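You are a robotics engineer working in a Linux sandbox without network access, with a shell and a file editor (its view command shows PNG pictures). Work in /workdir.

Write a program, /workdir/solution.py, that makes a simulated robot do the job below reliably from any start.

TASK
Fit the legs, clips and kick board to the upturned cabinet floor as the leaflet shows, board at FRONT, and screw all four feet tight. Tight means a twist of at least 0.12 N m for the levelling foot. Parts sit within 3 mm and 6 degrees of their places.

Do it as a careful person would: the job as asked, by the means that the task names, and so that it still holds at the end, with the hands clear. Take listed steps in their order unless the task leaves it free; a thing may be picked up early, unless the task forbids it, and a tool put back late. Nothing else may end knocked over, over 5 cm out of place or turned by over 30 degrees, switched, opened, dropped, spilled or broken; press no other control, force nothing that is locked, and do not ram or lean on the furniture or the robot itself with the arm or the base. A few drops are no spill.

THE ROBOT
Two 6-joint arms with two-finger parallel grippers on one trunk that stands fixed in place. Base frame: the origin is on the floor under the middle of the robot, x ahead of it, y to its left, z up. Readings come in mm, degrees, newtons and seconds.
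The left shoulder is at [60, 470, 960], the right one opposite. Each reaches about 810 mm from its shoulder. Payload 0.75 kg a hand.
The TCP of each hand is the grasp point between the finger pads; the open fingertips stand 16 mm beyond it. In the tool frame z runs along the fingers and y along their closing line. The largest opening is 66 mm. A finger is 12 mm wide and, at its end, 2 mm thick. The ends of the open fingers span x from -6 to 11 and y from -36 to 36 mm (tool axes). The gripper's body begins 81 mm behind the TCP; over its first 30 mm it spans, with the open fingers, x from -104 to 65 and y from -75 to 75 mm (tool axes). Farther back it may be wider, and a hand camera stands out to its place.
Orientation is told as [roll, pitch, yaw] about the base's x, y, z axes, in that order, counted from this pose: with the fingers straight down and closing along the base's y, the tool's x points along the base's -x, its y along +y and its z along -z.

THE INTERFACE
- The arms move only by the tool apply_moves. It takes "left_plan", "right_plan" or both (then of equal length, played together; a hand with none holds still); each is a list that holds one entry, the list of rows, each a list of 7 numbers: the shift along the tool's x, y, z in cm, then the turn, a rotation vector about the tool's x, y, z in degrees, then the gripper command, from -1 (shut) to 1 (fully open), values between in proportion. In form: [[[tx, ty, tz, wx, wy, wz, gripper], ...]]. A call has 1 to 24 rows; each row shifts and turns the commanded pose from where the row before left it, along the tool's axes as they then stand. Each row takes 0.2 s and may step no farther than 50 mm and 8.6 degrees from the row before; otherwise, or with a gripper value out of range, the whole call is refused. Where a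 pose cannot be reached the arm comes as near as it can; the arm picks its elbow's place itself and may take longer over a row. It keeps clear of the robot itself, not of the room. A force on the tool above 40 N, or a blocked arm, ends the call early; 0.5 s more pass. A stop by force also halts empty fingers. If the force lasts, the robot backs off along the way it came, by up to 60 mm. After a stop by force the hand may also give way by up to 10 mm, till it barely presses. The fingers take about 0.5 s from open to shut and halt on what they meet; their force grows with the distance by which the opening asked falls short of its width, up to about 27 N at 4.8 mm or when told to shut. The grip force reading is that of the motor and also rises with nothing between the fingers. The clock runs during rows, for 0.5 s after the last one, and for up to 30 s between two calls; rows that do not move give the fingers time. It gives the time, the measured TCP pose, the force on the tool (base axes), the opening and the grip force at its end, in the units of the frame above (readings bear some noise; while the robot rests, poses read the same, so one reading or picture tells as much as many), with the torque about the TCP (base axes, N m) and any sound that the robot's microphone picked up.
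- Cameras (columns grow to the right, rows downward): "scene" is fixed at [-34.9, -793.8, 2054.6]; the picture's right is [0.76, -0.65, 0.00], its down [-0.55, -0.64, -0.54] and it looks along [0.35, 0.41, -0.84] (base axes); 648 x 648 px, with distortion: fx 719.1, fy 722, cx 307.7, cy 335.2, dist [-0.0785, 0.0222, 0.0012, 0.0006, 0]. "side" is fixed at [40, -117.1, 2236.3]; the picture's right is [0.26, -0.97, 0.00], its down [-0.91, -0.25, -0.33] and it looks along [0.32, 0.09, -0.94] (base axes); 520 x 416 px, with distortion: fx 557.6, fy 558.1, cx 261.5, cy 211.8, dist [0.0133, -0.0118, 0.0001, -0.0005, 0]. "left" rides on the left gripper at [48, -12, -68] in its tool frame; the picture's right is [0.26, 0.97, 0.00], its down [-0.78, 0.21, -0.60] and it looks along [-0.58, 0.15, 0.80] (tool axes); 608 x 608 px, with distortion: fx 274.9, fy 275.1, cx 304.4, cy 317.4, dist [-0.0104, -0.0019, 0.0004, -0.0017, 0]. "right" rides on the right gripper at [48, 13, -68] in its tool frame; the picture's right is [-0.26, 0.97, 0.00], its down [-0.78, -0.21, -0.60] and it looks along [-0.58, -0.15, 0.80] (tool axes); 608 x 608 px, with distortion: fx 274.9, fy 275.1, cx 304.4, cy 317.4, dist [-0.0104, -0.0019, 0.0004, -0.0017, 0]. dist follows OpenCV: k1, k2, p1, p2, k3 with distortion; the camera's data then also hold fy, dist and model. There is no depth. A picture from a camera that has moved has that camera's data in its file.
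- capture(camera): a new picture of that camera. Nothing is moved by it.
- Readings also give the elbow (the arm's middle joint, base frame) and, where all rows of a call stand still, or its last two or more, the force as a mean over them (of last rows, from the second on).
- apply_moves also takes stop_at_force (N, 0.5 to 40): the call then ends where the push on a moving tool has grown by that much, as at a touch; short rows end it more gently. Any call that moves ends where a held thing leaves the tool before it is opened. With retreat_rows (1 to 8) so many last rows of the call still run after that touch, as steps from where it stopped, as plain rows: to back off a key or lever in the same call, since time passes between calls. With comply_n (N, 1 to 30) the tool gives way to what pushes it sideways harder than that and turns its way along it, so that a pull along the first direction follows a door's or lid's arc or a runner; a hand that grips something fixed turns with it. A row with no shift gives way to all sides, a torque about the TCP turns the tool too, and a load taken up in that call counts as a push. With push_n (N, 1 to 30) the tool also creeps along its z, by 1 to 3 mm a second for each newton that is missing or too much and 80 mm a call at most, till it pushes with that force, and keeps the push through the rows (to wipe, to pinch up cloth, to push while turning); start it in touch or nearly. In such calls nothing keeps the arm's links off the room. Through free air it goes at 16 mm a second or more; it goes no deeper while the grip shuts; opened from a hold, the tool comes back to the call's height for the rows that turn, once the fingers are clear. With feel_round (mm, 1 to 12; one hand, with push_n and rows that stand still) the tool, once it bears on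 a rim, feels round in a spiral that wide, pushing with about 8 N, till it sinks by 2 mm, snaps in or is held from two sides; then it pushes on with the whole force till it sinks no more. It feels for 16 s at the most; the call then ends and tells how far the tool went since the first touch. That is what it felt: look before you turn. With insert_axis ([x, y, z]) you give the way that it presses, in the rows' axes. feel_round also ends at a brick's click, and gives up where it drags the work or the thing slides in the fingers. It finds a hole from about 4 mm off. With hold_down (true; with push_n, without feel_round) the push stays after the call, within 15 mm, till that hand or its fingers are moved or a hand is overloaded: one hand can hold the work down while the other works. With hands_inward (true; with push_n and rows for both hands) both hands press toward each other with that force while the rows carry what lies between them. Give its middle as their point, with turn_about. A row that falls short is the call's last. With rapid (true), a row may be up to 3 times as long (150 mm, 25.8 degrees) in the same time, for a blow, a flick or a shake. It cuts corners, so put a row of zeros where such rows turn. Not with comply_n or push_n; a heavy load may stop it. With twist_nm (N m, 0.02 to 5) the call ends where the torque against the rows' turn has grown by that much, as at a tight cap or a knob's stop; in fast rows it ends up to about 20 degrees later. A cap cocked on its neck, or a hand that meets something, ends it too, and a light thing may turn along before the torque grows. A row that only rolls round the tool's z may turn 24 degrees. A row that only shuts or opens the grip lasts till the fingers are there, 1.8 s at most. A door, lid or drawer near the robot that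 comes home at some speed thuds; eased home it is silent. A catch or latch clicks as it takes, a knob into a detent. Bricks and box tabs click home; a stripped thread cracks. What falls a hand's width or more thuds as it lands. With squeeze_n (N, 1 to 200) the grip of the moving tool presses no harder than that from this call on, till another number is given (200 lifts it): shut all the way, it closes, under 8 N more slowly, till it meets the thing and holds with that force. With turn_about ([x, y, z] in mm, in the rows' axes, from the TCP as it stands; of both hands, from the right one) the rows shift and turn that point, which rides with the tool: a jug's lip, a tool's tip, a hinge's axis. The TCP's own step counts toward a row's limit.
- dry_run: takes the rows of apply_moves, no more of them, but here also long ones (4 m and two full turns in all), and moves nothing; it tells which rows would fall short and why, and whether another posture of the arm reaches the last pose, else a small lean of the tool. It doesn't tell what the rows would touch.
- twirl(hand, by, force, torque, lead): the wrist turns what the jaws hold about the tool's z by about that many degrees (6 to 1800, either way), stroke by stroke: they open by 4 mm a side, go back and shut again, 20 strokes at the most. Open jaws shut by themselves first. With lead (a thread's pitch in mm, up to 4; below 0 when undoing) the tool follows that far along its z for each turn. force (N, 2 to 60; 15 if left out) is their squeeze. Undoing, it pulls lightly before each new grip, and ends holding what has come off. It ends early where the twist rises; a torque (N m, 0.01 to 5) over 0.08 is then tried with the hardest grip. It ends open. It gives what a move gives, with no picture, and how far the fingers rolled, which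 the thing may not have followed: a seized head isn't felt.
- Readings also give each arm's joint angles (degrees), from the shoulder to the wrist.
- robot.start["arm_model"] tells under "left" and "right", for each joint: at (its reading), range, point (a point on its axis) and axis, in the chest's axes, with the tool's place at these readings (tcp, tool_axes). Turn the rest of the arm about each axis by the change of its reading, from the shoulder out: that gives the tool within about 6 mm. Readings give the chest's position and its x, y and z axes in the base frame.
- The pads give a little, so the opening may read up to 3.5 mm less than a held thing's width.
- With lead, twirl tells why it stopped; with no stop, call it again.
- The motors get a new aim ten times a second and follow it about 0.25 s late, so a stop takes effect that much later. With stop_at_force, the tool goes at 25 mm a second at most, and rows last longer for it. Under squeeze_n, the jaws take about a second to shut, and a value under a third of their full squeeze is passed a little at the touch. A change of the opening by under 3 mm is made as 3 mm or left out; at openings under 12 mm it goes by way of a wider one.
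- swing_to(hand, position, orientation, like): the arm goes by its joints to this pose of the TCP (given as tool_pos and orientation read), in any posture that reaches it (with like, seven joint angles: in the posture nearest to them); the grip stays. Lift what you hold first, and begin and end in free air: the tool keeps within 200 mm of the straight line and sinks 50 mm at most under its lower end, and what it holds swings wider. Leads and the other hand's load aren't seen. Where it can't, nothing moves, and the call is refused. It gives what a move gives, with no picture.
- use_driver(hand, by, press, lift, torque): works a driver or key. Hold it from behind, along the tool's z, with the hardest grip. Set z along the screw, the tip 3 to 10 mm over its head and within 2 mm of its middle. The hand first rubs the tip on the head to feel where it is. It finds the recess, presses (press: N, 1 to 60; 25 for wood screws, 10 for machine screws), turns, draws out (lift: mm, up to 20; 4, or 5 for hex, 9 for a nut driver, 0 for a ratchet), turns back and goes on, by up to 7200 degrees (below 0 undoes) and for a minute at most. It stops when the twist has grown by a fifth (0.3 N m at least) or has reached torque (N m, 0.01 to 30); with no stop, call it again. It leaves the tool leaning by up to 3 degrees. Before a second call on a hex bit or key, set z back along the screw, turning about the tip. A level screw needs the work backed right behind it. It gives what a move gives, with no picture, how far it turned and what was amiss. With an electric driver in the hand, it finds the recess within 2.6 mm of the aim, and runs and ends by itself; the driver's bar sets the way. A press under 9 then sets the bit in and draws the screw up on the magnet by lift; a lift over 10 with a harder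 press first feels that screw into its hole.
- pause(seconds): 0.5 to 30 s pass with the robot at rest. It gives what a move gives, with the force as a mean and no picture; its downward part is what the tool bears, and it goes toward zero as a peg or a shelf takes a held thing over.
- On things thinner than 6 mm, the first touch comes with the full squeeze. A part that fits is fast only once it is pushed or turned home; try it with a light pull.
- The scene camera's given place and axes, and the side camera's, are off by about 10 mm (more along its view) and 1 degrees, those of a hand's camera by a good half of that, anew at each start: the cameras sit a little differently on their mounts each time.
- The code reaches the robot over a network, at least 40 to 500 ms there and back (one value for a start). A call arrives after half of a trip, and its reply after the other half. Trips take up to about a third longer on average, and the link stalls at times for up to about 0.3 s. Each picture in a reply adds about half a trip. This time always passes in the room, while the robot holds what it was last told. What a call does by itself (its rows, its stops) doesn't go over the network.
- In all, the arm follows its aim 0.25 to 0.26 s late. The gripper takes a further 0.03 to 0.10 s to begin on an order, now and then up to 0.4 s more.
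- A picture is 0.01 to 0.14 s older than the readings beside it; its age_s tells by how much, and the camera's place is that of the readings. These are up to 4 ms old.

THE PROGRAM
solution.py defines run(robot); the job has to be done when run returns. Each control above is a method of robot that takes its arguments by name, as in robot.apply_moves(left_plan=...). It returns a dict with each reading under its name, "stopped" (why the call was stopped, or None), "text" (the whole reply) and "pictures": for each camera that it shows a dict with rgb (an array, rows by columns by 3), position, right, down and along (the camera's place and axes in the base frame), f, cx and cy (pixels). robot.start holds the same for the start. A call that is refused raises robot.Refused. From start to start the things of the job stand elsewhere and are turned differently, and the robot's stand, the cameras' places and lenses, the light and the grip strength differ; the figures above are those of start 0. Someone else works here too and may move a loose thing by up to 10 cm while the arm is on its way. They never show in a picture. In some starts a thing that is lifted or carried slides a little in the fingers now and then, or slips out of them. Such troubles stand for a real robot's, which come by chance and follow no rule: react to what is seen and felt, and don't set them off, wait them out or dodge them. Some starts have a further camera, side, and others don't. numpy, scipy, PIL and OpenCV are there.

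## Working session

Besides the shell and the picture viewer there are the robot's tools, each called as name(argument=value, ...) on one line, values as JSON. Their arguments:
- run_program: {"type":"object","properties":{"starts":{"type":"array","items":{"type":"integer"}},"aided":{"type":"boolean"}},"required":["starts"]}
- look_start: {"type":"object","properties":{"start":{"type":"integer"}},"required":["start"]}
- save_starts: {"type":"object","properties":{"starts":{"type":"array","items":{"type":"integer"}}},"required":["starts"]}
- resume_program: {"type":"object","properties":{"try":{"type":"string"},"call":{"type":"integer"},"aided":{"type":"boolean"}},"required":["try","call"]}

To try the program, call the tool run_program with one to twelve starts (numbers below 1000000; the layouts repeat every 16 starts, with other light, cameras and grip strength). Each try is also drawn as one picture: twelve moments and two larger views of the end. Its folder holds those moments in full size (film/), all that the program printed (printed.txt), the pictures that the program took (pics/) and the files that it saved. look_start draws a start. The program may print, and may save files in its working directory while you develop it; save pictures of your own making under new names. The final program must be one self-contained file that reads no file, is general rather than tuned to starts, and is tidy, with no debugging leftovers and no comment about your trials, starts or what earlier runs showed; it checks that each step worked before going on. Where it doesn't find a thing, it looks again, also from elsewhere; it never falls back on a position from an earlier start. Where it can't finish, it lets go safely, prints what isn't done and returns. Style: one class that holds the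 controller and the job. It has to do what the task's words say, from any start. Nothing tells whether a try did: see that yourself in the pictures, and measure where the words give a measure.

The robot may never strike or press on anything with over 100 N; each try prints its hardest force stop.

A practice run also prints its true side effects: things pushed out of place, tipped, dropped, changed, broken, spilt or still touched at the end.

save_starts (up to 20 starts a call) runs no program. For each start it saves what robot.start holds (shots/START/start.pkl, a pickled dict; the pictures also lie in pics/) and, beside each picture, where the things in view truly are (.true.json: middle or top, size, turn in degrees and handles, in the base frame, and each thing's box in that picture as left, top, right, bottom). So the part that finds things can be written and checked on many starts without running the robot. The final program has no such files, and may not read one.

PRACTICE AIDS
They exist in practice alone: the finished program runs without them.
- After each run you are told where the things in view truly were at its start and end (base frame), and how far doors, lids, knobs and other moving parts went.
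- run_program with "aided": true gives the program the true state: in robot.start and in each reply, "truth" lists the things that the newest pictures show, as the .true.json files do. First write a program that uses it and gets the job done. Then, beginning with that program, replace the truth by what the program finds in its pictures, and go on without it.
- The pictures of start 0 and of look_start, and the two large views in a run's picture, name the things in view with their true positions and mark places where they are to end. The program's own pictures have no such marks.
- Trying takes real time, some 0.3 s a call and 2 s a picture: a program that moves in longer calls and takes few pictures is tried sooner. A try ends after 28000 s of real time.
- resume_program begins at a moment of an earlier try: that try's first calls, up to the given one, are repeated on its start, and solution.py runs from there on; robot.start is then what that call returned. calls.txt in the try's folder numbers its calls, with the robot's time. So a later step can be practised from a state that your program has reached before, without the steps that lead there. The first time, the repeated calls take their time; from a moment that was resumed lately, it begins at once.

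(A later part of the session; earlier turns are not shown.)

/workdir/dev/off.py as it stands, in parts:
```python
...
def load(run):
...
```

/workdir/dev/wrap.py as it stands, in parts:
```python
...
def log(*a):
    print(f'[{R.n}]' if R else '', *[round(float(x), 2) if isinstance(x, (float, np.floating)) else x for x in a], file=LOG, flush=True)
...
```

```bash
cd /workdir && cat src/30_pictures* src/32_seeds*; cat dev/wrap.py dev/rec.py build.sh
```

```text
# ---------------------------------------------------------------- pictures

def read_picture(picture):
    u, _, vt = np.linalg.svd(np.array([picture['right'], picture['down'], picture['along']]).T)
    rgb = np.asarray(picture['rgb'], np.float32)
    return Record(image=cv2.GaussianBlur(rgb, (0, 0), 0.7), slopes={},
                  focal=np.array([picture['f'], picture.get('fy', picture['f'])]),
                  centre=np.array([picture['cx'], picture['cy']]),
                  dist=np.array(picture.get('dist', np.zeros(5)), float),
                  told=pose(picture['position'], u @ vt), hidden=np.zeros(rgb.shape[:2], np.uint8))


def project(view, points):
    """Pixels of points that are given in the camera's frame."""
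    depth = np.maximum(points[..., 2], 1e-3)
    x, y = np.clip(points[..., 0] / depth, -3, 3), np.clip(points[..., 1] / depth, -3, 3)
    k1, k2, p1, p2, k3 = view.dist
    r = np.minimum(x * x + y * y, 3)
    gain = 1 + r * (k1 + r * (k2 + r * k3))
    return np.stack([x * gain + 2 * p1 * x * y + p2 * (r + 2 * x * x),
                     y * gain + 2 * p2 * x * y + p1 * (r + 2 * y * y)], -1) * view.focal + view.centre


def rays_of(view, pixels):
    rays = np.concatenate([(pixels - view.centre) / view.focal, np.ones_like(pixels[..., :1])], -1)
    for _ in range(3):
        rays[..., :2] += (pixels - project(view, rays)) / view.focal
    return rays


def sample(image, pixels):
    flat = pixels.reshape(-1, 2).astype(np.float32)
    grid = np.resize(flat, (len(flat) // 1024 + 1, 1024, 2))
    out = cv2.remap(image, grid, None, cv2.INTER_LINEAR, borderMode=cv2.BORDER_REPLICATE)
    return out.reshape(-1, *image.shape[2:])[:len(flat)].reshape(pixels.shape[:-1] + image.shape[2:])


def in_sight(view, pixels, margin=3):
    rows, columns = view.hidden.shape
    u, v = np.round(pixels[..., 0]).astype(int), np.round(pixels[..., 1]).astype(int)
    return ((u >= margin) & (u < columns - margin) & (v >= margin) & (v < rows - margin)
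            & (view.hidden[np.clip(v, 0, rows - 1), np.clip(u, 0, columns - 1)] == 0))


def hide_fingers(view, mount, opening):
    for side in (1, -1):
        far, near, far_back, near_back = project(view, apply(inv(mount), (np.array(
            [TIP_FAR, TIP_NEAR, TIP_FAR + 30 * EDGE_FAR, TIP_NEAR + 30 * EDGE_NEAR + (1.5, 1, 0)])
            + (0, opening / 2, 0)) * (1, side, 1)))
        wedge = [far, near, near + 2000 * unit(near_back - near), far + 2000 * unit(far_back - far)]
        cv2.fillPoly(view.hidden, [np.round(wedge).astype(np.int32)], 1)
    view.hidden = cv2.dilate(view.hidden, np.ones((9, 9), np.uint8))


def cast(scene, rays):
    """Depth, face and index of what each ray meets; a scene lists (kind, pose in the camera).

    A glossy face that is seen at a flat angle may mirror the light, so its colour is vague.
    """
    depth = np.full(len(rays), np.inf)
    face, index = np.full(len(rays), 2 * MATERIALS.index('other')), np.full(len(rays), -1)
    for i, (kind, T) in enumerate(scene):
        origin, turned = inv(T)[:3, 3], rays @ T[:3, :3]
        for solid in SHAPES[kind]:
            t = hit(solid, origin, turned)
            nearer = t < depth
            points = origin + t[nearer, None] * turned[nearer]
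            on_top = points[:, 2] > solid.lit - 1e-4
            normal = (np.minimum(points - solid.low, solid.high - points) < 1e-4 if solid.form == 'box'
                      else on_top[:, None] & (False, False, True))
            glare = (normal & (np.abs(unit(turned[nearer])) < GLARE.get(MATERIALS[solid.material], 0))).any(1)
            depth[nearer], index[nearer] = t[nearer], i
            face[nearer] = np.where(glare, 2 * VAGUE, 2 * solid.material + on_top)
    return depth, face, index


def normals_of(view, T, points, directions):
    pixels = project(view, apply(T, points))
    along = unit(project(view, apply(T, points + 0.1 * directions)) - pixels)
    return pixels, np.c_[-along[:, 1], along[:, 0]]


def contour(view, scene, i):
    """The visible edges of the scene's i-th thing at which the colour changes."""
    kind, T = scene[i]
    parts = [edges(solid, inv(T)[:3, 3]) for solid in SHAPES[kind]]
    points, directions = (np.vstack(column) for column in zip(*parts))
    own = np.concatenate([np.full(len(p), s.material) for (p, _), s in zip(parts, SHAPES[kind])])
    pixels, normals = normals_of(view, T, points, directions)
    depth = apply(T, points)[:, 2]
    keep = (depth > 15) & in_sight(view, pixels)
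    points, pixels, normals, depth, own = (a[keep] for a in (points, pixels, normals, depth, own))
    beside = np.vstack([pixels + step * normals for step in (-0.05, 0.05, -2, 2)])
    reach, face, index = (a.reshape(4, -1) for a in cast(scene, rays_of(view, beside)))
    mine = (index[:2] == i) & (face[:2] // 2 == own) & (np.abs(reach[:2] - depth) < 3)
    weights = CONTRAST[face[2], face[3]]
    keep = (mine.any(0) & (reach[:2].min(0) > depth - 3) & (face // 2 != VAGUE).all(0)
            & ((weights * CONTRAST[face[0], face[1]]).sum(1) > 0.05)
            & ((face[:2] // 2 == face[2:] // 2) & (index[:2] == index[2:])).all(0))
    inner = (index[2] == index[3]) & (face[2] // 2 == face[3] // 2)
    return Record(points=points[keep], normals=normals[keep], weights=weights[keep], inner=inner[keep])


def seek(view, pixels, normals, weights, reach):
    """Offset of the best fitting edge along each normal, and its strength (0 where none is).

    Hue changes more softly than lightness does. Where the hue is right, a shadow may have
    turned the step in lightness round.
    """
    steps = np.arange(-reach - 3.5, reach + 3.51, 0.5)
    line = pixels[:, None] + steps[:, None] * normals[:, None]
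    along = (normals[:, ::-1] * (1, -1))[:, None]
    colour = sum(sample(view.image, line + k * along) for k in (-1.2, 0, 1.2)) / 3
    level, gain = np.log(colour + 10), weights.mean(1, keepdims=True)
    light = (level[:, 9:-3] - level[:, 3:-9]).sum(2)
    hue = np.einsum('nsk,nk->ns', level[:, 12:] - level[:, :-12], weights - gain)
    expected = np.maximum(gain * light + hue, np.minimum(np.abs(light) / 5, 3 * hue)).clip(0)
    sharpness = 3 + np.linalg.norm(colour[:, 7:-5] - colour[:, 5:-7], axis=2)
    score, steps = np.sqrt(expected) * sharpness * in_sight(view, line[:, 6:-6], 1), steps[6:-6]
    n, k = np.arange(len(pixels)), 1 + np.argmax((score * np.exp(-0.5 * (steps / reach) ** 2))[:, 1:-1], 1)
    before, peak, after = (score[n, k + j] for j in (-1, 0, 1))
    shift = np.clip(0.5 * (before - after) / np.minimum(before - 2 * peak + after, -1e-6), -1, 1)
    return steps[k] + 0.5 * shift, np.where(peak > 0.9 * np.maximum(before, after), expected[n, k], 0)


def edge_support(view, points, normals, weights, blur):
    """For each of many placings of a contour's points: how well the picture's edges match it."""
    if blur not in view.slopes:
        smooth = np.log(cv2.GaussianBlur(view.image, (0, 0), blur) + 10)
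        view.slopes[blur] = [cv2.Sobel(smooth, cv2.CV_32F, *d) * (blur / 8) for d in ((1, 0), (0, 1))]
    pixels = project(view, points)
    gx, gy = ((sample(g, pixels) * weights).sum(-1) for g in view.slopes[blur])
    across = gx * normals[:, 0] + gy * normals[:, 1]
    match = across * np.abs(across) / (gx * gx + gy * gy + 0.035 ** 2)
    return (match * in_sight(view, pixels)).mean(-1)


def thinned(outline, count):
    pick = np.linspace(0, len(outline.points) - 1, min(count, len(outline.points))).astype(int)
    return outline.points[pick], outline.normals[pick], outline.weights[pick]


def align(view, T, outline, spread, blurs=(4, 4, 3, 3, 2, 2, 1.5, 1.5)):
    """Random search for the twist after pose T, of about that covariance, that fits the picture."""
    points, normals, weights = thinned(outline, 160)
    rng = np.random.default_rng(0)
    mean = best = np.zeros(6)
    for blur in blurs:
        tries = np.vstack([best, rng.multivariate_normal(mean, spread, 400, check_valid='ignore')])
        turns = Rotation.from_rotvec(tries[:, 3:], degrees=True).as_matrix()
        moved = apply(T, points @ turns.transpose(0, 2, 1) + tries[:, None, :3])
        support = edge_support(view, moved, normals, weights, blur)
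        elite = tries[np.argsort(-support)[:20]]
        best, mean, spread = elite[0], elite.mean(0), 0.2 * spread + 0.8 * np.cov(elite.T)
    return best, support.max()


def edge_rows(view, T, outline, reach):
    """Misses (pixels) of a contour at pose T, their weights, and their change with each point.

    An edge between two faces of one material, or one in white glare, counts only where it shows.
    """
    points = apply(T, outline.points)
    pixels = project(view, points)
    offset, strength = seek(view, pixels, outline.normals, outline.weights, reach)
    slope = np.stack([((project(view, points + 0.01 * e) - pixels) * outline.normals).sum(1) / 0.01
                      for e in np.eye(3)], 1)
    weight = np.minimum(strength / 0.15, 1) / (1 + (offset / (0.3 * reach)) ** 2)
    fits = (strength > 0.05) & (np.abs(offset) < np.clip(0.45 * view.focal[0] / points[:, 2], 1.3, 2))
    white = sample(view.image, pixels[:, None] + [[-2], [2]] * outline.normals[:, None]).min(2).max(1) > 200
    keep = np.where(outline.inner, strength > 0.15, fits | ~white)
    keep |= keep.sum() < 10
    return Record(miss=-offset[keep], weight=weight[keep], points=points[keep], slope=slope[keep], fits=fits[keep])


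def twist_rows(rows, frame):
    """Change of the misses with a twist of a frame (its pose in the camera) that carries them."""
    slope = rows.slope @ frame[:3, :3]
    return np.c_[slope, np.radians(np.cross(apply(inv(frame), rows.points), slope))]


def calibrate_mount(views, shut, told_mount):
    """The hand camera's true pose on the tool, and how well it fits the fingers in the views.

    The first view differs from the one with shut fingers only where fingers are or were.
    """
    points, directions, inward = finger_edges(views[0].opening)
    pixels, normals = normals_of(views[0], inv(told_mount), points, directions)
    into = project(views[0], apply(inv(told_mount), points + 0.1 * inward)) - pixels
    normals *= -np.sign((into * normals).sum(1))[:, None]
    outline = Record(points=points, normals=normals, weights=np.full(points.shape, 1 / 3),
                     inner=np.zeros(len(points), bool))
    ratio = np.log(views[0].image + 10) - np.log(shut.image + 10)
    changed = np.minimum(np.linalg.norm(ratio - np.median(ratio[:150], (0, 1)), axis=2), 0.4)
    shifts = np.mgrid[-15:15.1:0.8, -15:15.1:0.8, -28:28.1:1.6].reshape(3, -1).T
    pixels = project(views[0], apply(inv(told_mount), points[::3]) - shifts[:, None])
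    score = sum(-np.sign(k) * sample(changed, pixels + k * normals[::3]).mean(1) for k in (-6, -2, 2, 6))
    error = np.r_[shifts[np.argmax(score)], 0, 0, 0]
    prior = 1 / np.array([5, 5, 10, 0.3, 0.3, 0.3]) ** 2
    for reach in (5, 4, 3, 3, 2, 2):
        found = [edge_rows(view, inv(told_mount @ twist(error)), outline, reach) for view in views]
        J = -np.vstack([twist_rows(rows, np.eye(4)) for rows in found])
        weight = np.concatenate([rows.weight for rows in found]) / len(views)
        miss = np.concatenate([rows.miss for rows in found])
        error -= np.linalg.solve(J.T @ (J * weight[:, None]) + np.diag(prior),
                                 J.T @ (weight * miss) + prior * error)
    return told_mount @ twist(error), np.mean([rows.fits for rows in found])


# ---------------------------------------------------------------- where to try a part in a picture

# How a material's lightness, greenness and redness differ from the table's, and by how much they vary.
TONES = dict(table=((0, 0, 0), (0.5, 0.045, 0.2)), black=((-1.0, -0.1, 0), (0.7, 0.14, 0.35)),
             grey=((-0.25, -0.12, -0.07), (0.55, 0.07, 0.22)), panel=((0, -0.05, 0.48), (0.6, 0.12, 0.27)),
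             oak=((-0.25, -0.1, 0.6), (0.8, 0.16, 0.42)), red=((-0.3, -0.38, 0.8), (0.9, 0.24, 0.55)),
             blue=((-0.3, -0.2, -0.8), (0.9, 0.25, 0.5)))
UNSEEN, CELL = np.float32(0.3), 3.0
GRID = np.moveaxis(np.mgrid[200:900:CELL, -700:700:CELL], 0, -1)


def ring(radius, heights, count=12, centre=(0, 0)):
    a = np.linspace(0, 2 * np.pi, count, endpoint=False)
    return np.vstack([np.c_[centre + radius * np.c_[np.cos(a), np.sin(a)], z + 0 * a] for z in heights])


# Of each kind: the turns to try, and groups of its points that should look like a material
# (weight above zero) or should not.
PROBES = {
    'panel': (range(0, 360, 4), [
        ('panel', 0.4, block((-118, -15, 40, 120), (-135, -55, 55, 135), [18])),
        ('black', 0.4, np.vstack([ring(20, [22], 6, socket) for socket in SOCKETS.values()])),
        ('blue', 0.2, ring(3, [18], 3, (-86, 0))),
        ('panel', -0.3, np.vstack([block([-160], (-100, 0, 100), [18]), block((-90, 0, 90), (-165, 165), [18])]))]),
    'board': (range(0, 180, 2), [
        ('oak', 0.5, block((-4, 4), np.linspace(-100, 100, 5), (40, 70, 100))),
        ('oak', 0.4, block((-4, 4), (-141, -132, 132, 141), (40, 100))),
        ('panel', 0.25, block((-26, 26), (-70, -55, 55, 70), [8])),
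        ('oak', -0.3, block((-14, 14), np.linspace(-138, 138, 7), [100])),
        ('oak', -0.4, block([0], (-160, -151, 151, 160), (40, 100))),
        ('panel', -0.25, block((-26, 26), (-95, -82, 82, 95), [8]))]),
    'leg': ([0], [('black', 1.0, np.vstack([ring(18, [18]), ring(12, (35, 55)), ring(9, [78], 8)])),
                  ('black', -0.5, np.vstack([ring(28, [18]), ring(22, [55]), ring(19, [86])]))]),
    'foot': ([0], [('grey', 1.0, np.vstack([ring(21, [33]), ring(10, [33], 6), ring(14, [14], 6)])),
                   ('grey', -0.5, ring(33, [33], 16))]),
    'clip': ([0], [('red', 1.0, ring(18.5, (5, 12), 16)),
                   ('red', -0.5, np.vstack([ring(28, [7]), ring(5, [7], 6)]))]),
}


# The turns about its own axis among which a part's edges decide.
SPINS = dict(board=(0, 180), leg=range(0, 90, 5), clip=range(0, 360, 8))


def on_grid(view, camera, image, z, unseen):
    """The image as it lies on a level plane."""
    points = apply(inv(camera), np.dstack([GRID, z + 0 * GRID[..., 0]]))
    pixels = project(view, points)
    return np.where((points[..., 2] > 20) & in_sight(view, pixels), sample(image, pixels), unseen)


def likenesses(view, camera):
    """For each material, how much each pixel looks like it; the table is the greenest wide patch."""
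    red, green, blue = np.moveaxis(np.log(view.image + 10), -1, 0)
    tone = np.dstack([(red + green + blue) / 3, green - (red + blue) / 2, red - blue])
    patch = np.stack([on_grid(view, camera, tone[..., k].copy(), TABLE_Z, np.nan)[40:160:3, 110:360:3].ravel()
                      for k in range(3)], 1)
    patch = patch[(np.abs(patch[:, 2]) < 0.3) & (patch[:, 1] > 0.02)]
    table = np.median(patch[patch[:, 1] >= np.median(patch[:, 1])], 0) if len(patch) else (4.87, 0.11, 0)
    return {material: (1 / (1 + (((tone - table - middle) / spread) ** 2).sum(2) ** 3)).astype(np.float32)
            for material, (middle, spread) in TONES.items()}


def covered(view, scene):
    """The pixels at which the scene's things stand."""
    rows, columns = view.hidden.shape
    pixels = np.moveaxis(np.mgrid[2:rows:4, 2:columns:4][::-1], 0, -1).astype(float)
    index = cast(scene, rays_of(view, pixels.reshape(-1, 2)))[2].reshape(pixels.shape[:2])
    return cv2.resize((index >= 0).astype(np.uint8), (columns, rows), interpolation=cv2.INTER_NEAREST) > 0


def seeds(view, camera, likeness, kind, floor):
    """The upright poses at which the colours look most like such a thing; floor holds the grid's heights."""
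    yaws, groups = PROBES[kind]
    layers = {(material, z): on_grid(view, camera, likeness[material], floor + z, UNSEEN)
              for material, _, points in groups for z in np.unique(points[:, 2])}
    best, turn = np.zeros(floor.shape, np.float32), np.zeros(floor.shape)
    for yaw in yaws:
        score = sum(np.float32(weight / len(points)) * sum(
            np.roll(layers[material, z], (-round(x / CELL), -round(y / CELL)), (0, 1))
            for x, y, z in points @ rot_z(yaw).T) for material, weight, points in groups)
        best, turn = np.maximum(best, score), np.where(score > best, yaw, turn)
    peaks = np.argwhere((best == cv2.dilate(best, np.ones((15, 15)))) & (best > 0.42))
    return [upright((*GRID[i, j], floor[i, j]), turn[i, j])
            for i, j in sorted(peaks, key=lambda peak: -best[tuple(peak)])]



# ---- development: logging, checkpoints, drawings
import gzip
LOG = open('debug.txt', 'w'); R = None
def log(*a):
    print(f'[{R.n}]' if R else '', *[round(float(x), 2) if isinstance(x, (float, np.floating)) else x for x in a], file=LOG, flush=True)
exec(open('/workdir/dev/draw.py').read())
def state_of(f): return {k: v for k, v in f.__dict__.items() if k != 'robot'}
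_study = Fitter.study; _capture = Fitter.capture
def capture(self, arm):
    v = _capture(self, arm); v.n = R.n; return v
def study(self, arm, view, search=()):
    os.makedirs('st', exist_ok=True)
    with gzip.open(f'st/{view.n:04d}.pkl.gz', 'wb', 1) as o: pickle.dump((state_of(self), arm.side, view.read, view.opening, list(search)), o)
    t0 = time.process_time(); _study(self, arm, view, search)
    log('  look', view.n, arm.side, f'{time.process_time() - t0:.1f}s', ' '.join(f'{t.kind[:2]}{i}{"H" if t is arm.held else ""}:{t.share:.2f}/{t.points}{"?" * t.doubt}' for i, t in enumerate(self.things) if t.points or t.doubt))
    if arm.held: log('       in hand', untwist(arm.held.local))
    cv2.imwrite(f'st/fit_{view.n:04d}_0.jpg', drawn(self, arm, view, 1.5, str(view.n))[:800], [1, 88])
Fitter.study = study; Fitter.capture = capture
def checkpoint(f, name):
    name = name.replace(' ', '_')
    pickle.dump((R.n, state_of(f)), open(f'cp_{R.n:04d}_{name}.pkl', 'wb')); log('CHECKPOINT', name, 'call', R.n, 'time', f.reading['time'])
    R.save()
def begin(robot):
    global R
    R = Recorder(robot)
    if robot.start['time'] > 0.5:
        f = Fitter.__new__(Fitter); R.n, d = pickle.load(open(open('/workdir/resume.txt').read().strip(), 'rb')); f.__dict__.update(d); f.robot = R
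        log('resumed', f.reading['time'], robot.start['time'])
    else:
        f = Fitter(R)
    return f
def run(robot):
    f = begin(robot)
    try:
        f.work()
    except Exception:
        log(traceback.format_exc()); print(traceback.format_exc()[-600:])
    finally:
        R.save()
        print('calls', R.n, 'time', f.reading['time'], 'undone', [s.name for s in f.steps if not s.done], 'failures', sum(s.failures for s in f.steps))


# ======================================================================== development only
import pickle, time, traceback, sys, os
np.set_printoptions(precision=2, suppress=True, linewidth=200)


class Recorder:
    """Passes calls on to the robot and keeps the replies (without pixels)."""
    def __init__(s, robot):
        s.r = robot; s.Refused = robot.Refused; s.start = robot.start; s.n = 0
        s.log = [dict(name='start', args={}, reply=s.strip(robot.start))]
        s.truth = robot.start.get('truth')
    def strip(s, r):
        r = dict(r); r['pictures'] = {c: {k: v for k, v in p.items() if k != 'rgb'} for c, p in r.get('pictures', {}).items()}
        return r
    def __getattr__(s, name):
        def call(**k):
            s.n += 1
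            try: r = getattr(s.r, name)(**k)
            except s.Refused as e:
                log('!! refused', name, e); s.log.append(dict(name=name, args=k, refused=str(e))); raise
            s.log.append(dict(name=name, args=k, reply=s.strip(r)))
            if r.get('truth'): s.truth = r['truth']
            if r.get('stopped'): log('!! stopped:', r['stopped'])
            for key in r:
                if 'reach' in key or 'sound' in key or 'heard' in key: log('!!', key, r[key])
            return r
        return call
    def save(s): pickle.dump(s.log, open('log.pkl', 'wb'))
#!/bin/bash
# build.sh            -> the final program;   build.sh dev/a.py dev/b.py -> with development files appended
cd /workdir; cat src/*.py "$@" > solution.py; python3 -m py_compile solution.py && wc -l solution.py
```

```bash
cd /workdir && cat why.sh seg.sh; ./why.sh runs/018_start25 runs/018_start24 runs/018_start30 runs/018_start32 | cut -c1-220 | head -90
```

```text
#!/bin/bash
# why.sh RUNDIR... : setbacks, searches and stops
for d in "$@"; do echo "== $d $(tail -1 $d/printed.txt | cut -c1-100)"; grep -E 'SETBACK|!!|Traceback|Error|search' $d/debug.txt | cut -c1-140 | awk '{k=$0; sub(/^\[[0-9]+\] /,"",k); if(k==p){n++} else {if(n) print "   ...x" n+1; n=0; print}; p=k} END{if(n) print "   ...x" n+1}'; done
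#!/bin/bash
# seg.sh RUNDIR from to [exclude regex]
awk -F'[][]' -v a=$2 -v b=$3 '$2>=a && $2<=b' $1/debug.txt | grep -vE "${4:-settle|seed|again}" | cut -c1-${W:-160}
== runs/018_start25 calls 288 time 526.2 undone ['front board', 'rear left foot', 'rear right foot', 'front left foot', 
[259] !! stopped: stopped in row 3 (left hand): the force on the tool passed its limit at 40 N (the readings are from after the stop); the c
[260] SETBACK stopped in row 3 (left hand): the force on the tool passed its limit at 40 N (the readings are from after the stop); the comma
[261] !! stopped: stopped in row 5 (left hand): the force on the tool passed its limit at 40 N (the readings are from after the stop); the c
[262] SETBACK stopped in row 5 (left hand): the force on the tool passed its limit at 40 N (the readings are from after the stop); the comma
[263] !! stopped: stopped in row 6 (left hand): the force on the tool passed its limit at 40 N (the readings are from after the stop); the c
[264] SETBACK stopped in row 6 (left hand): the force on the tool passed its limit at 40 N (the readings are from after the stop); the comma
[265] !! stopped: stopped in row 5 (left hand): the force on the tool passed its limit at 40 N (the readings are from after the stop); the c
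[266] SETBACK stopped in row 5 (left hand): the force on the tool passed its limit at 40 N (the readings are from after the stop); the comma
[285] !! stopped: stopped in row 12 (left hand): the force on the tool passed its limit at 40 N (the readings are from after the stop); the 
[286] SETBACK stopped in row 12 (left hand): the force on the tool passed its limit at 40 N (the readings are from after the stop); the comm
[287] !! stopped: stopped in row 5 (left hand): the force on the tool passed its limit at 40 N (the readings are from after the stop); the c
[288] SETBACK stopped in row 5 (left hand): the force on the tool passed its limit at 40 N (the readings are from after the stop); the comma
== runs/018_start24 calls 1787 time 4473.6 undone ['rear left foot', 'rear right foot', 'front left foot', 'front right 
[237] !! stopped: stopped in row 24 (left hand): the force on the tool passed its limit at 40 N (the readings are from after the stop); the 
[238] SETBACK stopped in row 24 (left hand): the force on the tool passed its limit at 40 N (the readings are from after the stop); the comm
[418] !! stopped: stopped in row 5 (left hand): the torque grew by the amount asked; the commanded pose is now the measured one
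   ...x2
[442] !! stopped: stopped in row 6 (left hand): the torque grew by the amount asked; the commanded pose is now the measured one
   ...x2
[463] !! stopped: stopped in row 5 (left hand): the torque grew by the amount asked; the commanded pose is now the measured one
[480] !! stopped: stopped in row 6 (left hand): the torque grew by the amount asked; the commanded pose is now the measured one
[492] !! stopped: stopped in row 5 (left hand): the torque grew by the amount asked; the commanded pose is now the measured one
   ...x3
[524] SETBACK the rear left foot does not come tight
[533] !! stopped: stopped in row 5 (left hand): the torque grew by the amount asked; the commanded pose is now the measured one
   ...x3
[568] !! stopped: stopped in row 7 (left hand): the torque grew by the amount asked; the commanded pose is now the measured one
[581] !! stopped: stopped in row 5 (left hand): the torque grew by the amount asked; the commanded pose is now the measured one
[592] !! stopped: stopped in row 8 (left hand): the torque grew by the amount asked; the commanded pose is now the measured one
[610] !! stopped: stopped in row 5 (left hand): the torque grew by the amount asked; the commanded pose is now the measured one
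   ...x2
[630] !! stopped: stopped in row 6 (left hand): the torque grew by the amount asked; the commanded pose is now the measured one
[641] !! stopped: stopped in row 5 (left hand): the torque grew by the amount asked; the commanded pose is now the measured one
[656] !! stopped: stopped in row 6 (left hand): the torque grew by the amount asked; the commanded pose is now the measured one
   ...x2
[685] !! stopped: stopped in row 5 (left hand): the torque grew by the amount asked; the commanded pose is now the measured one
   ...x3
[720] !! stopped: stopped in row 6 (left hand): the torque grew by the amount asked; the commanded pose is now the measured one
[729] !! stopped: stopped in row 5 (left hand): the torque grew by the amount asked; the commanded pose is now the measured one
[739] !! stopped: stopped in row 7 (left hand): the torque grew by the amount asked; the commanded pose is now the measured one
[748] !! stopped: stopped in row 6 (left hand): the torque grew by the amount asked; the commanded pose is now the measured one
[762] SETBACK the rear left foot does not come tight
[771] !! stopped: stopped in row 6 (left hand): the torque grew by the amount asked; the commanded pose is now the measured one
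   ...x2
[795] !! stopped: stopped in row 5 (left hand): the torque grew by the amount asked; the commanded pose is now the measured one
[809] !! stopped: stopped in row 6 (left hand): the torque grew by the amount asked; the commanded pose is now the measured one
[827] !! stopped: stopped in row 5 (left hand): the torque grew by the amount asked; the commanded pose is now the measured one
[844] !! stopped: stopped in row 6 (left hand): the torque grew by the amount asked; the commanded pose is now the measured one
[860] !! stopped: stopped in row 5 (left hand): the torque grew by the amount asked; the commanded pose is now the measured one
   ...x2
[896] !! stopped: stopped in row 6 (left hand): the torque grew by the amount asked; the commanded pose is now the measured one
[915] !! stopped: stopped in row 5 (left hand): the torque grew by the amount asked; the commanded pose is now the measured one
   ...x4
[961] !! stopped: stopped in row 7 (left hand): the torque grew by the amount asked; the commanded pose is now the measured one
[972] !! stopped: stopped in row 5 (left hand): the torque grew by the amount asked; the commanded pose is now the measured one
[992] !! stopped: stopped in row 6 (left hand): the torque grew by the amount asked; the commanded pose is now the measured one
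[1009] !! stopped: stopped in row 5 (left hand): the torque grew by the amount asked; the commanded pose is now the measured one
[1016] SETBACK the rear left foot does not come tight
[1027] !! stopped: stopped in row 5 (left hand): the torque grew by the amount asked; the commanded pose is now the measured one
   ...x4
[1084] !! stopped: stopped in row 4 (left hand): the torque grew by the amount asked; the commanded pose is now the measured one
[1108] !! stopped: stopped in row 5 (left hand): the torque grew by the amount asked; the commanded pose is now the measured one
   ...x4
[1183] !! stopped: stopped in row 6 (left hand): the torque grew by the amount asked; the commanded pose is now the measured one
[1193] !! stopped: stopped in row 5 (left hand): the torque grew by the amount asked; the commanded pose is now the measured one
   ...x8
[1288] SETBACK the rear left foot does not come tight
[1311] !! stopped: stopped in row 5 (left hand): the torque grew by the amount asked; the commanded pose is now the measured one
[1345] !! stopped: stopped in row 6 (left hand): the torque grew by the amount asked; the commanded pose is now the measured one
[1355] !! stopped: stopped in row 5 (left hand): the torque grew by the amount asked; the commanded pose is now the measured one
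   ...x2
[1378] !! stopped: stopped in row 4 (left hand): the torque grew by the amount asked; the commanded pose is now the measured one
[1389] !! stopped: stopped in row 5 (left hand): the torque grew by the amount asked; the commanded pose is now the measured one
   ...x2
[1413] !! stopped: stopped in row 8 (left hand): the torque grew by the amount asked; the commanded pose is now the measured one
[1423] !! stopped: stopped in row 4 (left hand): the torque grew by the amount asked; the commanded pose is now the measured one
[1438] !! stopped: stopped in row 6 (left hand): the torque grew by the amount asked; the commanded pose is now the measured one
[1453] !! stopped: stopped in row 5 (left hand): the torque grew by the amount asked; the commanded pose is now the measured one
   ...x2
[1478] !! stopped: stopped in row 4 (left hand): the torque grew by the amount asked; the commanded pose is now the measured one
[1491] !! stopped: stopped in row 5 (left hand): the torque grew by the amount asked; the commanded pose is now the measured one
   ...x2
[1513] !! stopped: stopped in row 6 (left hand): the torque grew by the amount asked; the commanded pose is now the measured one
[1531] SETBACK the rear left foot does not come tight
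[1542] !! stopped: stopped in row 5 (left hand): the torque grew by the amount asked; the commanded pose is now the measured one
[1552] !! stopped: stopped in row 6 (left hand): the torque grew by the amount asked; the commanded pose is now the measured one
[1569] !! stopped: stopped in row 5 (left hand): the torque grew by the amount asked; the commanded pose is now the measured one
   ...x5
[1630] !! stopped: stopped in row 7 (left hand): the torque grew by the amount asked; the commanded pose is now the measured one
```

```bash
cd /workdir && python3 - <<'E'
import pickle,glob
for r in sorted(glob.glob('runs/018_start*')):
    L=pickle.load(open(r+'/log.pkl','rb'))
    seen=set()
    for i,c in enumerate(L):
        rep=c.get('reply',{})
        s=rep.get('stopped')
        if s and 'torque grew' not in s:
            side='left' if 'left_plan' in c['args'] else 'right'
            print(r[-2:],i,len(c['args'].get(side+'_plan',[[]])[0]),s[:150],[round(x) for x in rep[side+'_joint angles']], rep[side+'_force'])
E
```

```text
22 251 24 stopped in row 24 (left hand): the force on the tool passed its limit at 40 N (the readings are from after the stop); the commanded pose is now the me [51, 52, 0, 33, 9, 83, -36] [-7.7, 9.1, -3.3]
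23 281 14 stopped in row 4 (right hand): the force on the tool passed its limit at 40 N (the readings are from after the stop); the commanded pose is now the me [58, 53, 0, 44, 4, 64, -8] [3.0, 6.0, 1.4]
23 301 14 stopped in row 5 (right hand): the force on the tool passed its limit at 40 N (the readings are from after the stop); the commanded pose is now the me [59, 54, 0, 42, 4, 66, -8] [4.9, 8.8, 0.4]
23 321 14 stopped in row 4 (right hand): the force on the tool passed its limit at 40 N (the readings are from after the stop); the commanded pose is now the me [59, 54, 0, 43, 4, 65, -8] [4.3, 7.9, 1.1]
24 237 24 stopped in row 24 (left hand): the force on the tool passed its limit at 40 N (the readings are from after the stop); the commanded pose is now the me [46, 54, 0, 34, 9, 87, 129] [-5.5, 6.3, -2.9]
25 259 4 stopped in row 3 (left hand): the force on the tool passed its limit at 40 N (the readings are from after the stop); the commanded pose is now the mea [50, 54, 0, 37, 8, 73, -34] [-6.7, 8.6, -2.4]
25 261 11 stopped in row 5 (left hand): the force on the tool passed its limit at 40 N (the readings are from after the stop); the commanded pose is now the mea [51, 54, 0, 41, 6, 71, -27] [-15.0, 19.6, -6.2]
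25 263 13 stopped in row 6 (left hand): the force on the tool passed its limit at 40 N (the readings are from after the stop); the commanded pose is now the mea [52, 52, 0, 40, 6, 75, -26] [-14.1, 15.6, -8.3]
25 265 11 stopped in row 5 (left hand): the force on the tool passed its limit at 40 N (the readings are from after the stop); the commanded pose is now the mea [52, 49, 0, 44, 6, 73, -26] [-19.7, 25.6, -6.2]
25 285 12 stopped in row 12 (left hand): the force on the tool passed its limit at 40 N (the readings are from after the stop); the commanded pose is now the me [49, 54, 0, 36, 9, 72, -34] [-6.9, 9.6, -3.0]
25 287 12 stopped in row 5 (left hand): the force on the tool passed its limit at 40 N (the readings are from after the stop); the commanded pose is now the mea [51, 54, 0, 37, 7, 74, -28] [-21.7, 26.7, -6.3]
28 171 7 stopped in row 6 (left hand): the force on the tool passed its limit at 40 N (the readings are from after the stop); the commanded pose is now the mea [60, 63, 0, 29, -16, 53, 24] [-15.2, 27.0, -2.1]
28 246 24 stopped in row 16 (left hand): the force on the tool passed its limit at 40 N (the readings are from after the stop); the commanded pose is now the me [42, 51, 0, 28, 5, 98, 90] [-1.0, 1.5, -1.4]
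29 225 24 stopped in row 24 (left hand): the force on the tool passed its limit at 40 N (the readings are from after the stop); the commanded pose is now the me [54, 52, 0, 33, 2, 90, 141] [1.7, -3.3, 0.4]
29 806 23 stopped in row 19 (right hand): the held thing left the tool; the commanded pose is now the measured one [46, 38, 0, 71, -12, 67, 64] [7.7, 7.5, 2.8]
30 88 19 stopped in row 9 (right hand): the held thing left the tool; the commanded pose is now the measured one [34, 32, 0, 84, -46, 36, 65] [2.8, 1.4, 0.9]
30 165 17 stopped in row 6 (right hand): the held thing left the tool; the commanded pose is now the measured one [27, 19, 0, 108, -62, 28, 84] [-1.3, -2.1, -1.4]
```

```bash
cd /workdir && W=200 ./seg.sh runs/018_start25 215 290 'settle|seed|again|in hand' | cut -c1-170 | head -60; grep -h "plan front board" runs/018_start*/debug.txt | cut -c1-170
```

```text
[216]    pressed [ 0.46 -2.9   0.16] [3.7, -3.4, 6.1]
[218]   look 218 left 0.5s pa0:0.86/332 bo1:0.87/110 re2:0.87/86 cl3H:0.92/103 le5:0.78/51 le6:0.71/42
[221]    pressed [ 1.49 -3.58  0.45] [4.3, -3.5, 6.2]
[223]    pressed [ 0.48 -0.07  0.17] [2.5, -4.3, 12.2]
[227]   look 227 left 0.5s pa0:0.82/288 bo1:0.89/74 re2:0.84/63 cl3:0.94/106 le5:0.67/54 le6:0.87/68 fo10:0.90/61
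[227]    offset front left clip [ 0.08 -0.26  0.46 -0.61 -0.88  0.15] 0.94 106
[227] CHECKPOINT front_left_clip call 227 time 420.5
[227] plan front board [507.71 219.08 758.02] left 13.62 tilt 10.0 z 77.48 [-105.  280.    0.    0.    0.  -30.]
[229]   look 229 left 0.9s pa0:0.98/121 bo1:0.88/121 re2:0.90/143 cl3:0.88/94 le6:0.42/26
[229]    approach [-0.08 -0.43  0.    0.01 -0.    0.03] 40.0
[232]   look 232 left 0.7s pa0:1.00/76 bo1:0.67/115 re2:0.83/133
[235]    width 15.6 31.1
[237]   look 237 left 0.6s pa0:1.00/81 bo1H:0.67/75 re2:1.00/39
[237]    like 3.58
[239]   look 239 left 0.3s bo1H:0.84/74 re2:0.89/232
[241]    pressed [0.7  0.46 0.36] [5.7, -1.6, 5.5]
[245]   look 245 left 0.5s bo1:0.92/96 re2:0.86/182
[245] plan front board [415.44 250.48 749.88] left 4.7 tilt 20.0 z 79.03 None
[248]   look 248 left 1.2s pa0:1.00/204 bo1:0.71/70 re2:0.80/282 le8:0.92/25
[248]    approach [-0.12 -0.03  0.03  0.    0.02 -0.18] 40.0
[251]   look 251 left 0.7s pa0:1.00/131 bo1:0.61/57 re2:0.82/179
[254]    width 15.6 31.0
[256]   look 256 left 0.9s pa0:0.98/94 bo1H:0.53/49 re2:0.91/156
[256]    like 1.35
[256] CHECKPOINT held_front_board call 256 time 474.0
[258]   look 258 left 0.4s pa0:0.98/149 bo1H:0.76/49 le5:0.89/45
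[259] !! stopped: stopped in row 3 (left hand): the force on the tool passed its limit at 40 N (the readings are from after the stop); the commanded pose is now the measu
[260] SETBACK stopped in row 3 (left hand): the force on the tool passed its limit at 40 N (the readings are from after the stop); the commanded pose is now the measured 
[261] !! stopped: stopped in row 5 (left hand): the force on the tool passed its limit at 40 N (the readings are from after the stop); the commanded pose is now the measu
[262] SETBACK stopped in row 5 (left hand): the force on the tool passed its limit at 40 N (the readings are from after the stop); the commanded pose is now the measured 
[263] !! stopped: stopped in row 6 (left hand): the force on the tool passed its limit at 40 N (the readings are from after the stop); the commanded pose is now the measu
[264] SETBACK stopped in row 6 (left hand): the force on the tool passed its limit at 40 N (the readings are from after the stop); the commanded pose is now the measured 
[265] !! stopped: stopped in row 5 (left hand): the force on the tool passed its limit at 40 N (the readings are from after the stop); the commanded pose is now the measu
[266] SETBACK stopped in row 5 (left hand): the force on the tool passed its limit at 40 N (the readings are from after the stop); the commanded pose is now the measured 
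[268]   look 268 left 0.5s pa0:1.00/84 bo1H:0.41/49 fo11:1.00/53
[270]    pressed [ 0.52 -0.01  0.26] [-0.8, 2.1, 5.7]
[274]   look 274 left 0.8s pa0:0.96/139 bo1:0.67/72 cl4:1.00/54 fo9:0.99/89 fo11:0.98/90 fo12:0.96/74
[274] plan front board [377.68 -40.05 749.9 ] left 1.61 tilt 20.0 z 79.03 None
[276]   look 276 left 0.9s pa0:0.98/168 bo1:0.72/71 cl4:1.00/51 fo9:0.98/94 fo11:0.97/92 fo12:0.88/74
[276]    approach [-0.08 -0.47  0.01  0.    0.02  0.02] 40.0
[279]   look 279 left 0.9s pa0:0.99/109 bo1:0.51/57 fo9:0.89/79 fo11:0.95/92 fo12:0.86/71
[282]    width 15.6 31.0
[284]   look 284 left 0.5s pa0:0.98/84 bo1H:0.42/48 fo11:0.95/56
[284]    like 1.15
[284] CHECKPOINT held_front_board call 284 time 518.6
[285] !! stopped: stopped in row 12 (left hand): the force on the tool passed its limit at 40 N (the readings are from after the stop); the commanded pose is now the meas
[286] SETBACK stopped in row 12 (left hand): the force on the tool passed its limit at 40 N (the readings are from after the stop); the commanded pose is now the measured
[287] !! stopped: stopped in row 5 (left hand): the force on the tool passed its limit at 40 N (the readings are from after the stop); the commanded pose is now the measu
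[288] SETBACK stopped in row 5 (left hand): the force on the tool passed its limit at 40 N (the readings are from after the stop); the commanded pose is now the measured 
[235] plan front board [491.81 203.03 758.14] left 9.63 tilt 15.0 z 78.78 None
[260] plan front board [368.97 -22.73 749.95] left 1.12 tilt 15.0 z 78.78 None
[248] plan front board [526.91 203.54 758.12] left 13.34 tilt 5.0 z 77.74 [-165.  120.    0.   -0.   -0.  -30.]
[267] plan front board [379.2   84.93 750.07] right 2.62 tilt 25.0 z 79.27 None
[290] plan front board [376.75  84.86 750.08] right 2.61 tilt 25.0 z 79.27 None
[310] plan front board [376.26  86.14 750.07] right 2.62 tilt 25.0 z 79.27 None
[330] plan front board [359.91  61.85 750.08] right 1.72 tilt 15.0 z 78.78 None
[359] plan front board [447.55 -29.73 768.5 ] left 2.4 tilt 25.0 z 79.27 None
[224] plan front board [530.89 217.71 758.04] left 7.96 tilt 10.0 z 77.48 None
[247] plan front board [438.92 175.26 750.03] left 8.07 tilt 10.0 z 77.48 None
[227] plan front board [507.71 219.08 758.02] left 13.62 tilt 10.0 z 77.48 [-105.  280.    0.    0.    0.  -30.]
[245] plan front board [415.44 250.48 749.88] left 4.7 tilt 20.0 z 79.03 None
[274] plan front board [377.68 -40.05 749.9 ] left 1.61 tilt 20.0 z 79.03 None
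[185] plan front board [500.78 254.03 758.02] left 8.13 tilt 10.0 z 77.48 None
[222] plan front board [429.33  33.8  768.48] left 1.25 tilt 10.0 z 78.52 None
[247] plan front board [571.78 204.42 758.09] left 13.95 tilt 5.0 z 77.74 None
[285] plan front board [412.27 138.78 749.9 ] left 11.48 tilt 10.0 z 78.52 None
[1018] plan front board [413.19 -26.05 768.1 ] left 1.45 tilt 15.0 z 78.78 None
[236] plan front board [524.56 197.76 758.08] left 7.78 tilt 10.0 z 77.48 None
[255] plan front board [405.69 157.39 749.98] left 7.76 tilt 10.0 z 77.48 None
[211] plan front board [555.27 226.18 757.99] left 1.05 tilt 10.0 z 78.52 None
[213] plan front board [555.39 226.01 758.  ] left 9.47 tilt 5.0 z 77.74 None
[235] plan front board [400.86 190.08 750.02] left 8.07 tilt 10.0 z 77.48 None
[226] plan front board [495.01 225.64 758.05] left 9.42 tilt 10.0 z 78.52 [-65.  20.  18.   0.   0. -90.]
[244] plan front board [424.19  20.06 768.03] right 2.39 tilt 15.0 z 78.78 None
[254] plan front board [424.57  20.17 768.03] right 2.41 tilt 15.0 z 78.78 None
[263] plan front board [424.7   20.23 768.04] right 2.43 tilt 15.0 z 78.78 None
[272] plan front board [424.76  20.28 768.05] right 2.43 tilt 15.0 z 78.78 None
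[281] plan front board [424.75  20.35 768.06] right 2.44 tilt 15.0 z 78.78 None
[291] plan front board [424.84  20.41 768.07] right 2.44 tilt 15.0 z 78.78 None
[249] plan front board [505.36 202.66 757.92] left 2.46 tilt 25.0 z 79.27 None
[251] plan front board [505.46 202.6  757.93] left 12.33 tilt 10.0 z 77.48 [-185.   60.    0.    0.    0.  -15.]
[200] plan front board [525.19 296.54 758.07] left 6.91 tilt 10.0 z 77.48 None
```

```bash
cd /workdir && W=190 ./seg.sh runs/018_start32 24 66 'seed|again|in hand|look' | cut -c1-190 | head -70; python3 - <<'E'
import pickle
L=pickle.load(open('/workdir/runs/018_start32/log.pkl','rb'))
print([ (j['range']) if isinstance(j,dict) else j for j in [L[0]['reply']['arm_model']['left']['range']]])
for i in range(30,45):
    r=L[i].get('reply',{})
    if 'right_joint angles' in r: print(i,L[i]['name'],r['right_joint angles'],r['right_tool_pos'])
E
```

```text
[26] mount right [-0.45  0.69  2.2  -0.08 -0.22  0.35] 0.93
[26] CHECKPOINT surveyed call 26 time 45.3
[26] plan rear left leg [ 378.48 -180.8   750.  ] left 5.84 tilt 55.0 z 49.46 None
[29]    approach [ 0.88 -0.6   0.   -0.   -0.    0.15] 24.17
[29]    settle [ 7.12 -3.77  0.43] [0. 0. 0. 0. 0. 0.]
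[30]    settle [ 0.39 -1.35  0.42] [0. 0. 0. 0. 0. 0.]
[33] !! left hand out of reach, approached as far as the arm can row 2 (row 2: joint 2 at its end (1 is at the shoulder); short by 7.0 mm and 0.0 degrees)
[35]    settle [3.06 8.69 0.49] [0. 0. 0. 0. 0. 0.]
[36] !! left hand out of reach, approached as far as the arm can row 1 (row 1: joint 2 at its end (1 is at the shoulder); short by 9.0 mm and 1.0 degrees)
[37]    settle [3.   9.51 0.47] [0. 0. 0. 0. 0. 0.]
[38] !! left hand out of reach, approached as far as the arm can row 1 (row 1: joint 2 at its end (1 is at the shoulder); short by 12.0 mm and 1.0 degrees)
[39]    settle [ 1.55 13.22  0.38] [-0.13 -1.5  -1.5  -0.09  0.2   0.1 ]
[40] !! left hand out of reach, approached as far as the arm can row 1 (row 1: joint 2 at its end (1 is at the shoulder); short by 13.0 mm and 1.0 degrees)
[41]    settle [ 2.82 21.13  0.79] [-0.61 -2.11 -3.    0.05  0.32  0.13]
[42] !! left hand out of reach, approached as far as the arm can row 1 (row 1: joint 2 at its end (1 is at the shoulder); short by 12.0 mm and 1.0 degrees)
[43]    settle [ 2.91 19.97  0.64] [-1.79 -1.34 -4.5   0.4   0.51  0.16]
[44] !! left hand out of reach, approached as far as the arm can row 1 (row 1: joint 2 at its end (1 is at the shoulder); short by 15.0 mm and 1.0 degrees)
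[45]    settle [ 0.85 14.76  0.55] [-3.03 -0.57 -6.    0.61  0.5  -0.08]
[46] !! left hand out of reach, approached as far as the arm can row 1 (row 1: joint 2 at its end (1 is at the shoulder); short by 10.0 mm and 1.0 degrees)
[47] SETBACK the hand is held up
[49] plan rear left leg [ 380.02 -181.66  750.  ] left 6.91 tilt 60.0 z 49.6 None
[51]    approach [-0.12  0.11 -0.   -0.    0.   -0.01] 19.94
[51]    settle [1.17 4.5  0.37] [0. 0. 0. 0. 0. 0.]
[55]    settle [1.01 2.76 0.34] [0. 0. 0. 0. 0. 0.]
[56]    settle [1.2  2.16 0.35] [0. 0. 0. 0. 0. 0.]
[57]    settle [0.75 4.1  0.46] [-0.45 -0.4  -1.08 -0.17  0.06 -0.01]
[58] !! left hand out of reach, approached as far as the arm can row 4 (row 4: joint 2 at its end (1 is at the shoulder); short by 5.0 mm and 0.0 degrees)
[59]    settle [0.98 1.81 0.32] [-0.3  -0.05 -2.58  0.01  0.21 -0.  ]
[60] !! left hand out of reach, approached as far as the arm can row 4 (row 4: joint 2 at its end (1 is at the shoulder); short by 5.0 mm and 0.0 degrees)
[61]    settle [ 1.86 -0.41  0.62] [-0.19 -0.53 -3.49  0.13  0.31  0.04]
[62] !! left hand out of reach, approached as far as the arm can row 3 (row 3: joint 2 at its end (1 is at the shoulder); short by 11.0 mm and 1.0 degrees)
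[63]    settle [ 4.46 12.07  1.22] [ 0.15 -1.4  -3.28 -0.17  0.3  -0.05]
[64] !! left hand out of reach, approached as far as the arm can row 3 (row 3: joint 2 at its end (1 is at the shoulder); short by 5.0 mm and 0.0 degrees)
[66]    width 27.2 20.9
[[[-175.0, 175.0], [-104.0, 70.0], [0.0, 0.0], [2.0, 178.0], [-175.0, 175.0], [-105.0, 126.0], [-175.0, 175.0]]]
30 apply_moves [5.5, -30.6, 0.0, 123.2, -0.9, 88.2, 5.9] [255.0, -454.4, 1035.0]
31 apply_moves [5.5, -30.6, 0.0, 123.2, -0.9, 88.2, 5.9] [254.7, -454.2, 1034.9]
32 apply_moves [5.5, -30.6, 0.0, 123.2, -0.9, 88.2, 5.9] [254.7, -454.2, 1034.9]
33 apply_moves [5.5, -30.6, 0.0, 123.2, -0.9, 88.2, 5.9] [254.6, -454.3, 1034.9]
34 swing_to [5.5, -30.6, 0.0, 123.2, -0.9, 88.2, 5.9] [254.6, -454.3, 1035.0]
36 apply_moves [5.5, -30.6, 0.0, 123.2, -0.9, 88.2, 5.9] [254.5, -454.3, 1035.0]
37 swing_to [5.5, -30.6, 0.0, 123.2, -0.9, 88.2, 5.9] [254.5, -454.3, 1035.0]
38 apply_moves [5.5, -30.6, 0.0, 123.2, -0.9, 88.2, 5.9] [254.5, -454.3, 1035.0]
39 swing_to [5.5, -30.6, 0.0, 123.2, -0.9, 88.3, 5.9] [254.5, -454.3, 1035.0]
40 apply_moves [5.5, -30.6, 0.0, 123.2, -0.9, 88.3, 5.9] [254.4, -454.3, 1035.0]
41 swing_to [5.5, -30.6, 0.0, 123.2, -0.9, 88.3, 5.9] [254.4, -454.3, 1035.0]
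42 apply_moves [5.5, -30.6, 0.0, 123.2, -0.9, 88.3, 5.9] [254.4, -454.3, 1035.0]
43 swing_to [5.5, -30.6, 0.0, 123.2, -0.8, 88.3, 5.9] [254.4, -454.3, 1035.0]
44 apply_moves [5.5, -30.6, 0.0, 123.2, -0.8, 88.3, 5.9] [254.4, -454.3, 1035.0]
```

```bash
cd /workdir && cat dev/slides.py | head -40; python3 dev/slides.py runs/018_start* runs/016_start* | cut -c1-200; W=200 ./seg.sh runs/018_start30 70 92 'seed|again|settle' | cut -c1-200;  W=200 ./seg.sh runs/018_start30 150 168 'seed|again|settle' | cut -c1-200
```

```text
exec(open('/workdir/dev/off.py').read())
import re
for run in sys.argv[1:]:
    last=None; out=[]
    for l in open(run+'/debug.txt'):
        if '  width' in l: last=None
        if '  look' in l: m=re.search(r' (\w\w)\d+H:(\S+)',l); info=m.groups() if m else None
        if 'in hand' in l:
            v=np.array(l[l.rindex('[')+1:l.rindex(']')].split(),float); T=twist(v)
            if last is not None:
                d=untwist(T@inv(last)); d[:3]=T[:3,3]-last[:3,3]
                if np.abs(d[:3]).max()>1.3 or np.abs(d[3:]).max()>2.5: out.append(f'{l.split()[0]} {info} {d.round(1)}')
            last=T
    print(run[-2:],' | '.join(out))
22 [110] ('le', '0.80/81') [ 2.2  0.3  5.3 -0.3 -2.6  0.4] | [133] ('le', '0.88/86') [ 1.9  0.5  2.8 -0.  -0.2  1.1]
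23 [392] ('fo', '0.91/79') [-1.4 -0.3  0.6  0.5  0.2 -0.2] | [578] ('fo', '0.66/76') [-0.4 -0.  -3.3  0.3 -2.7 -0.3]
24 [39] ('le', '0.71/99') [ 0.9 -0.7  1.5 -0.1 -0.9 -1.3] | [95] ('le', '0.89/81') [ 1.9 -0.  -1.8 -0.   3.  -0.2]
25 
26 [442] ('fo', '0.75/71') [-1.2  0.2  1.  -0.1 -3.1  0.3] | [447] ('fo', '0.76/72') [-1.2  0.1  0.7 -0.3 -2.6  0.1] | [452] ('fo', '0.73/73') [-1.2 -0.2  5.7 -0.5  0.8 -0.5]
27 [261] ('bo', '0.97/69') [ 2.2 -1.2  0.7  0.9  1.7 -0.2] | [279] ('bo', '0.63/67') [ 2.3 -0.2 -0.6  0.1 -0.9 -0.1]
28 [85] ('le', '0.80/69') [ 8.9 -0.4 11.   0.1  0.6 -0. ] | [164] ('cl', '0.97/87') [ 0.4  0.1  0.5 -0.2 -3.6  0.1]
29 [156] ('cl', '0.84/76') [ 0.   0.2 -0.4 -0.1 -3.1 -0.4] | [229] ('bo', '0.89/55') [-0.6  0.1  5.9 -0.1 -0.7  0.1]
30 
31 
32 [264] ('bo', '0.73/70') [ 6.2 -0.  -7.4  0.3  3.1 -0.5]
33 [214] ('bo', '1.00/50') [ 0.   0.1  5.3 -0.1  0.3 -0.2] | [255] ('fo', '0.82/80') [ 1.3  0.2 -0.  -0.4 -0.   0.2]
20 [710] ('fo', '0.79/62') [ 0.9  0.1 -1.4 -0.  -0.4 -0. ]
21 
[73]   look 73 left 0.5s pa0:0.98/93 bo1:0.93/94 le6:0.77/65 fo12:0.85/66
[73]    offset rear left leg [-1.22  0.83 -0.2   0.66  0.5  -0.25] 0.77 65
[73] CHECKPOINT rear_left_leg call 73 time 149.1
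[73] plan rear right leg [ 446.06 -260.91  749.99] right 2.4 tilt 40.0 z 48.93 None
[76]   look 76 right 1.7s pa0:0.97/352 le5:0.87/95 le7:0.97/75 le8:1.00/42 fo9:0.83/47 fo10:0.81/27 fo11:0.88/112 fo12:0.88/41
[76]    approach [ 0.13  0.45  0.    0.   -0.01  0.02] 33.52
[80]   look 80 right 0.7s pa0:0.89/152 le5:0.84/43 le7:0.83/114 fo9:0.70/23
[85]    width 29.4 32.7
[87]   look 87 right 0.7s pa0:0.93/119 le5:0.93/54 le7H:0.76/95
[87]        in hand [  32.35    1.29   35.39   -1.36 -139.57    1.12]
[87]    like 1.72
[87] CHECKPOINT held_rear_right_leg call 87 time 178.5
[88] !! stopped: stopped in row 9 (right hand): the held thing left the tool; the commanded pose is now the measured one
[89] SETBACK a leg slipped out of the fingers
[91] search ['leg']
[150]   look 150 left 1.7s re2:0.86/58 cl3:0.90/188 cl4:1.00/37
[150] search ['leg']
[152]   look 152 left 1.9s bo1:1.00/21
[152] plan rear right leg [ 505.92 -334.71  750.  ] right 1.32 tilt 45.0 z 49.12 None
[155]   look 155 right 1.5s pa0:0.75/122 le5:0.88/76 le7:0.94/90 fo8:0.91/46 fo9:0.95/41 fo10:0.90/97 fo11:0.84/19
[155]    approach [-0.12  0.3   0.    0.   -0.01  0.01] 33.5
[160]   look 160 right 0.7s pa0:0.81/70 le5:0.83/123 le7:0.98/52 fo10:0.90/60
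[162]    width 30.0 32.9
[164]   look 164 right 0.8s pa0:0.87/95 le5H:0.74/91 le7:1.00/59
[164]        in hand [  35.04    1.1    33.63   10.68 -134.51   -3.76]
[164]    like 0.39
[164] CHECKPOINT held_rear_right_leg call 164 time 353.9
[165] !! stopped: stopped in row 6 (right hand): the held thing left the tool; the commanded pose is now the measured one
[166] SETBACK a leg slipped out of the fingers
[168] search ['leg']
```

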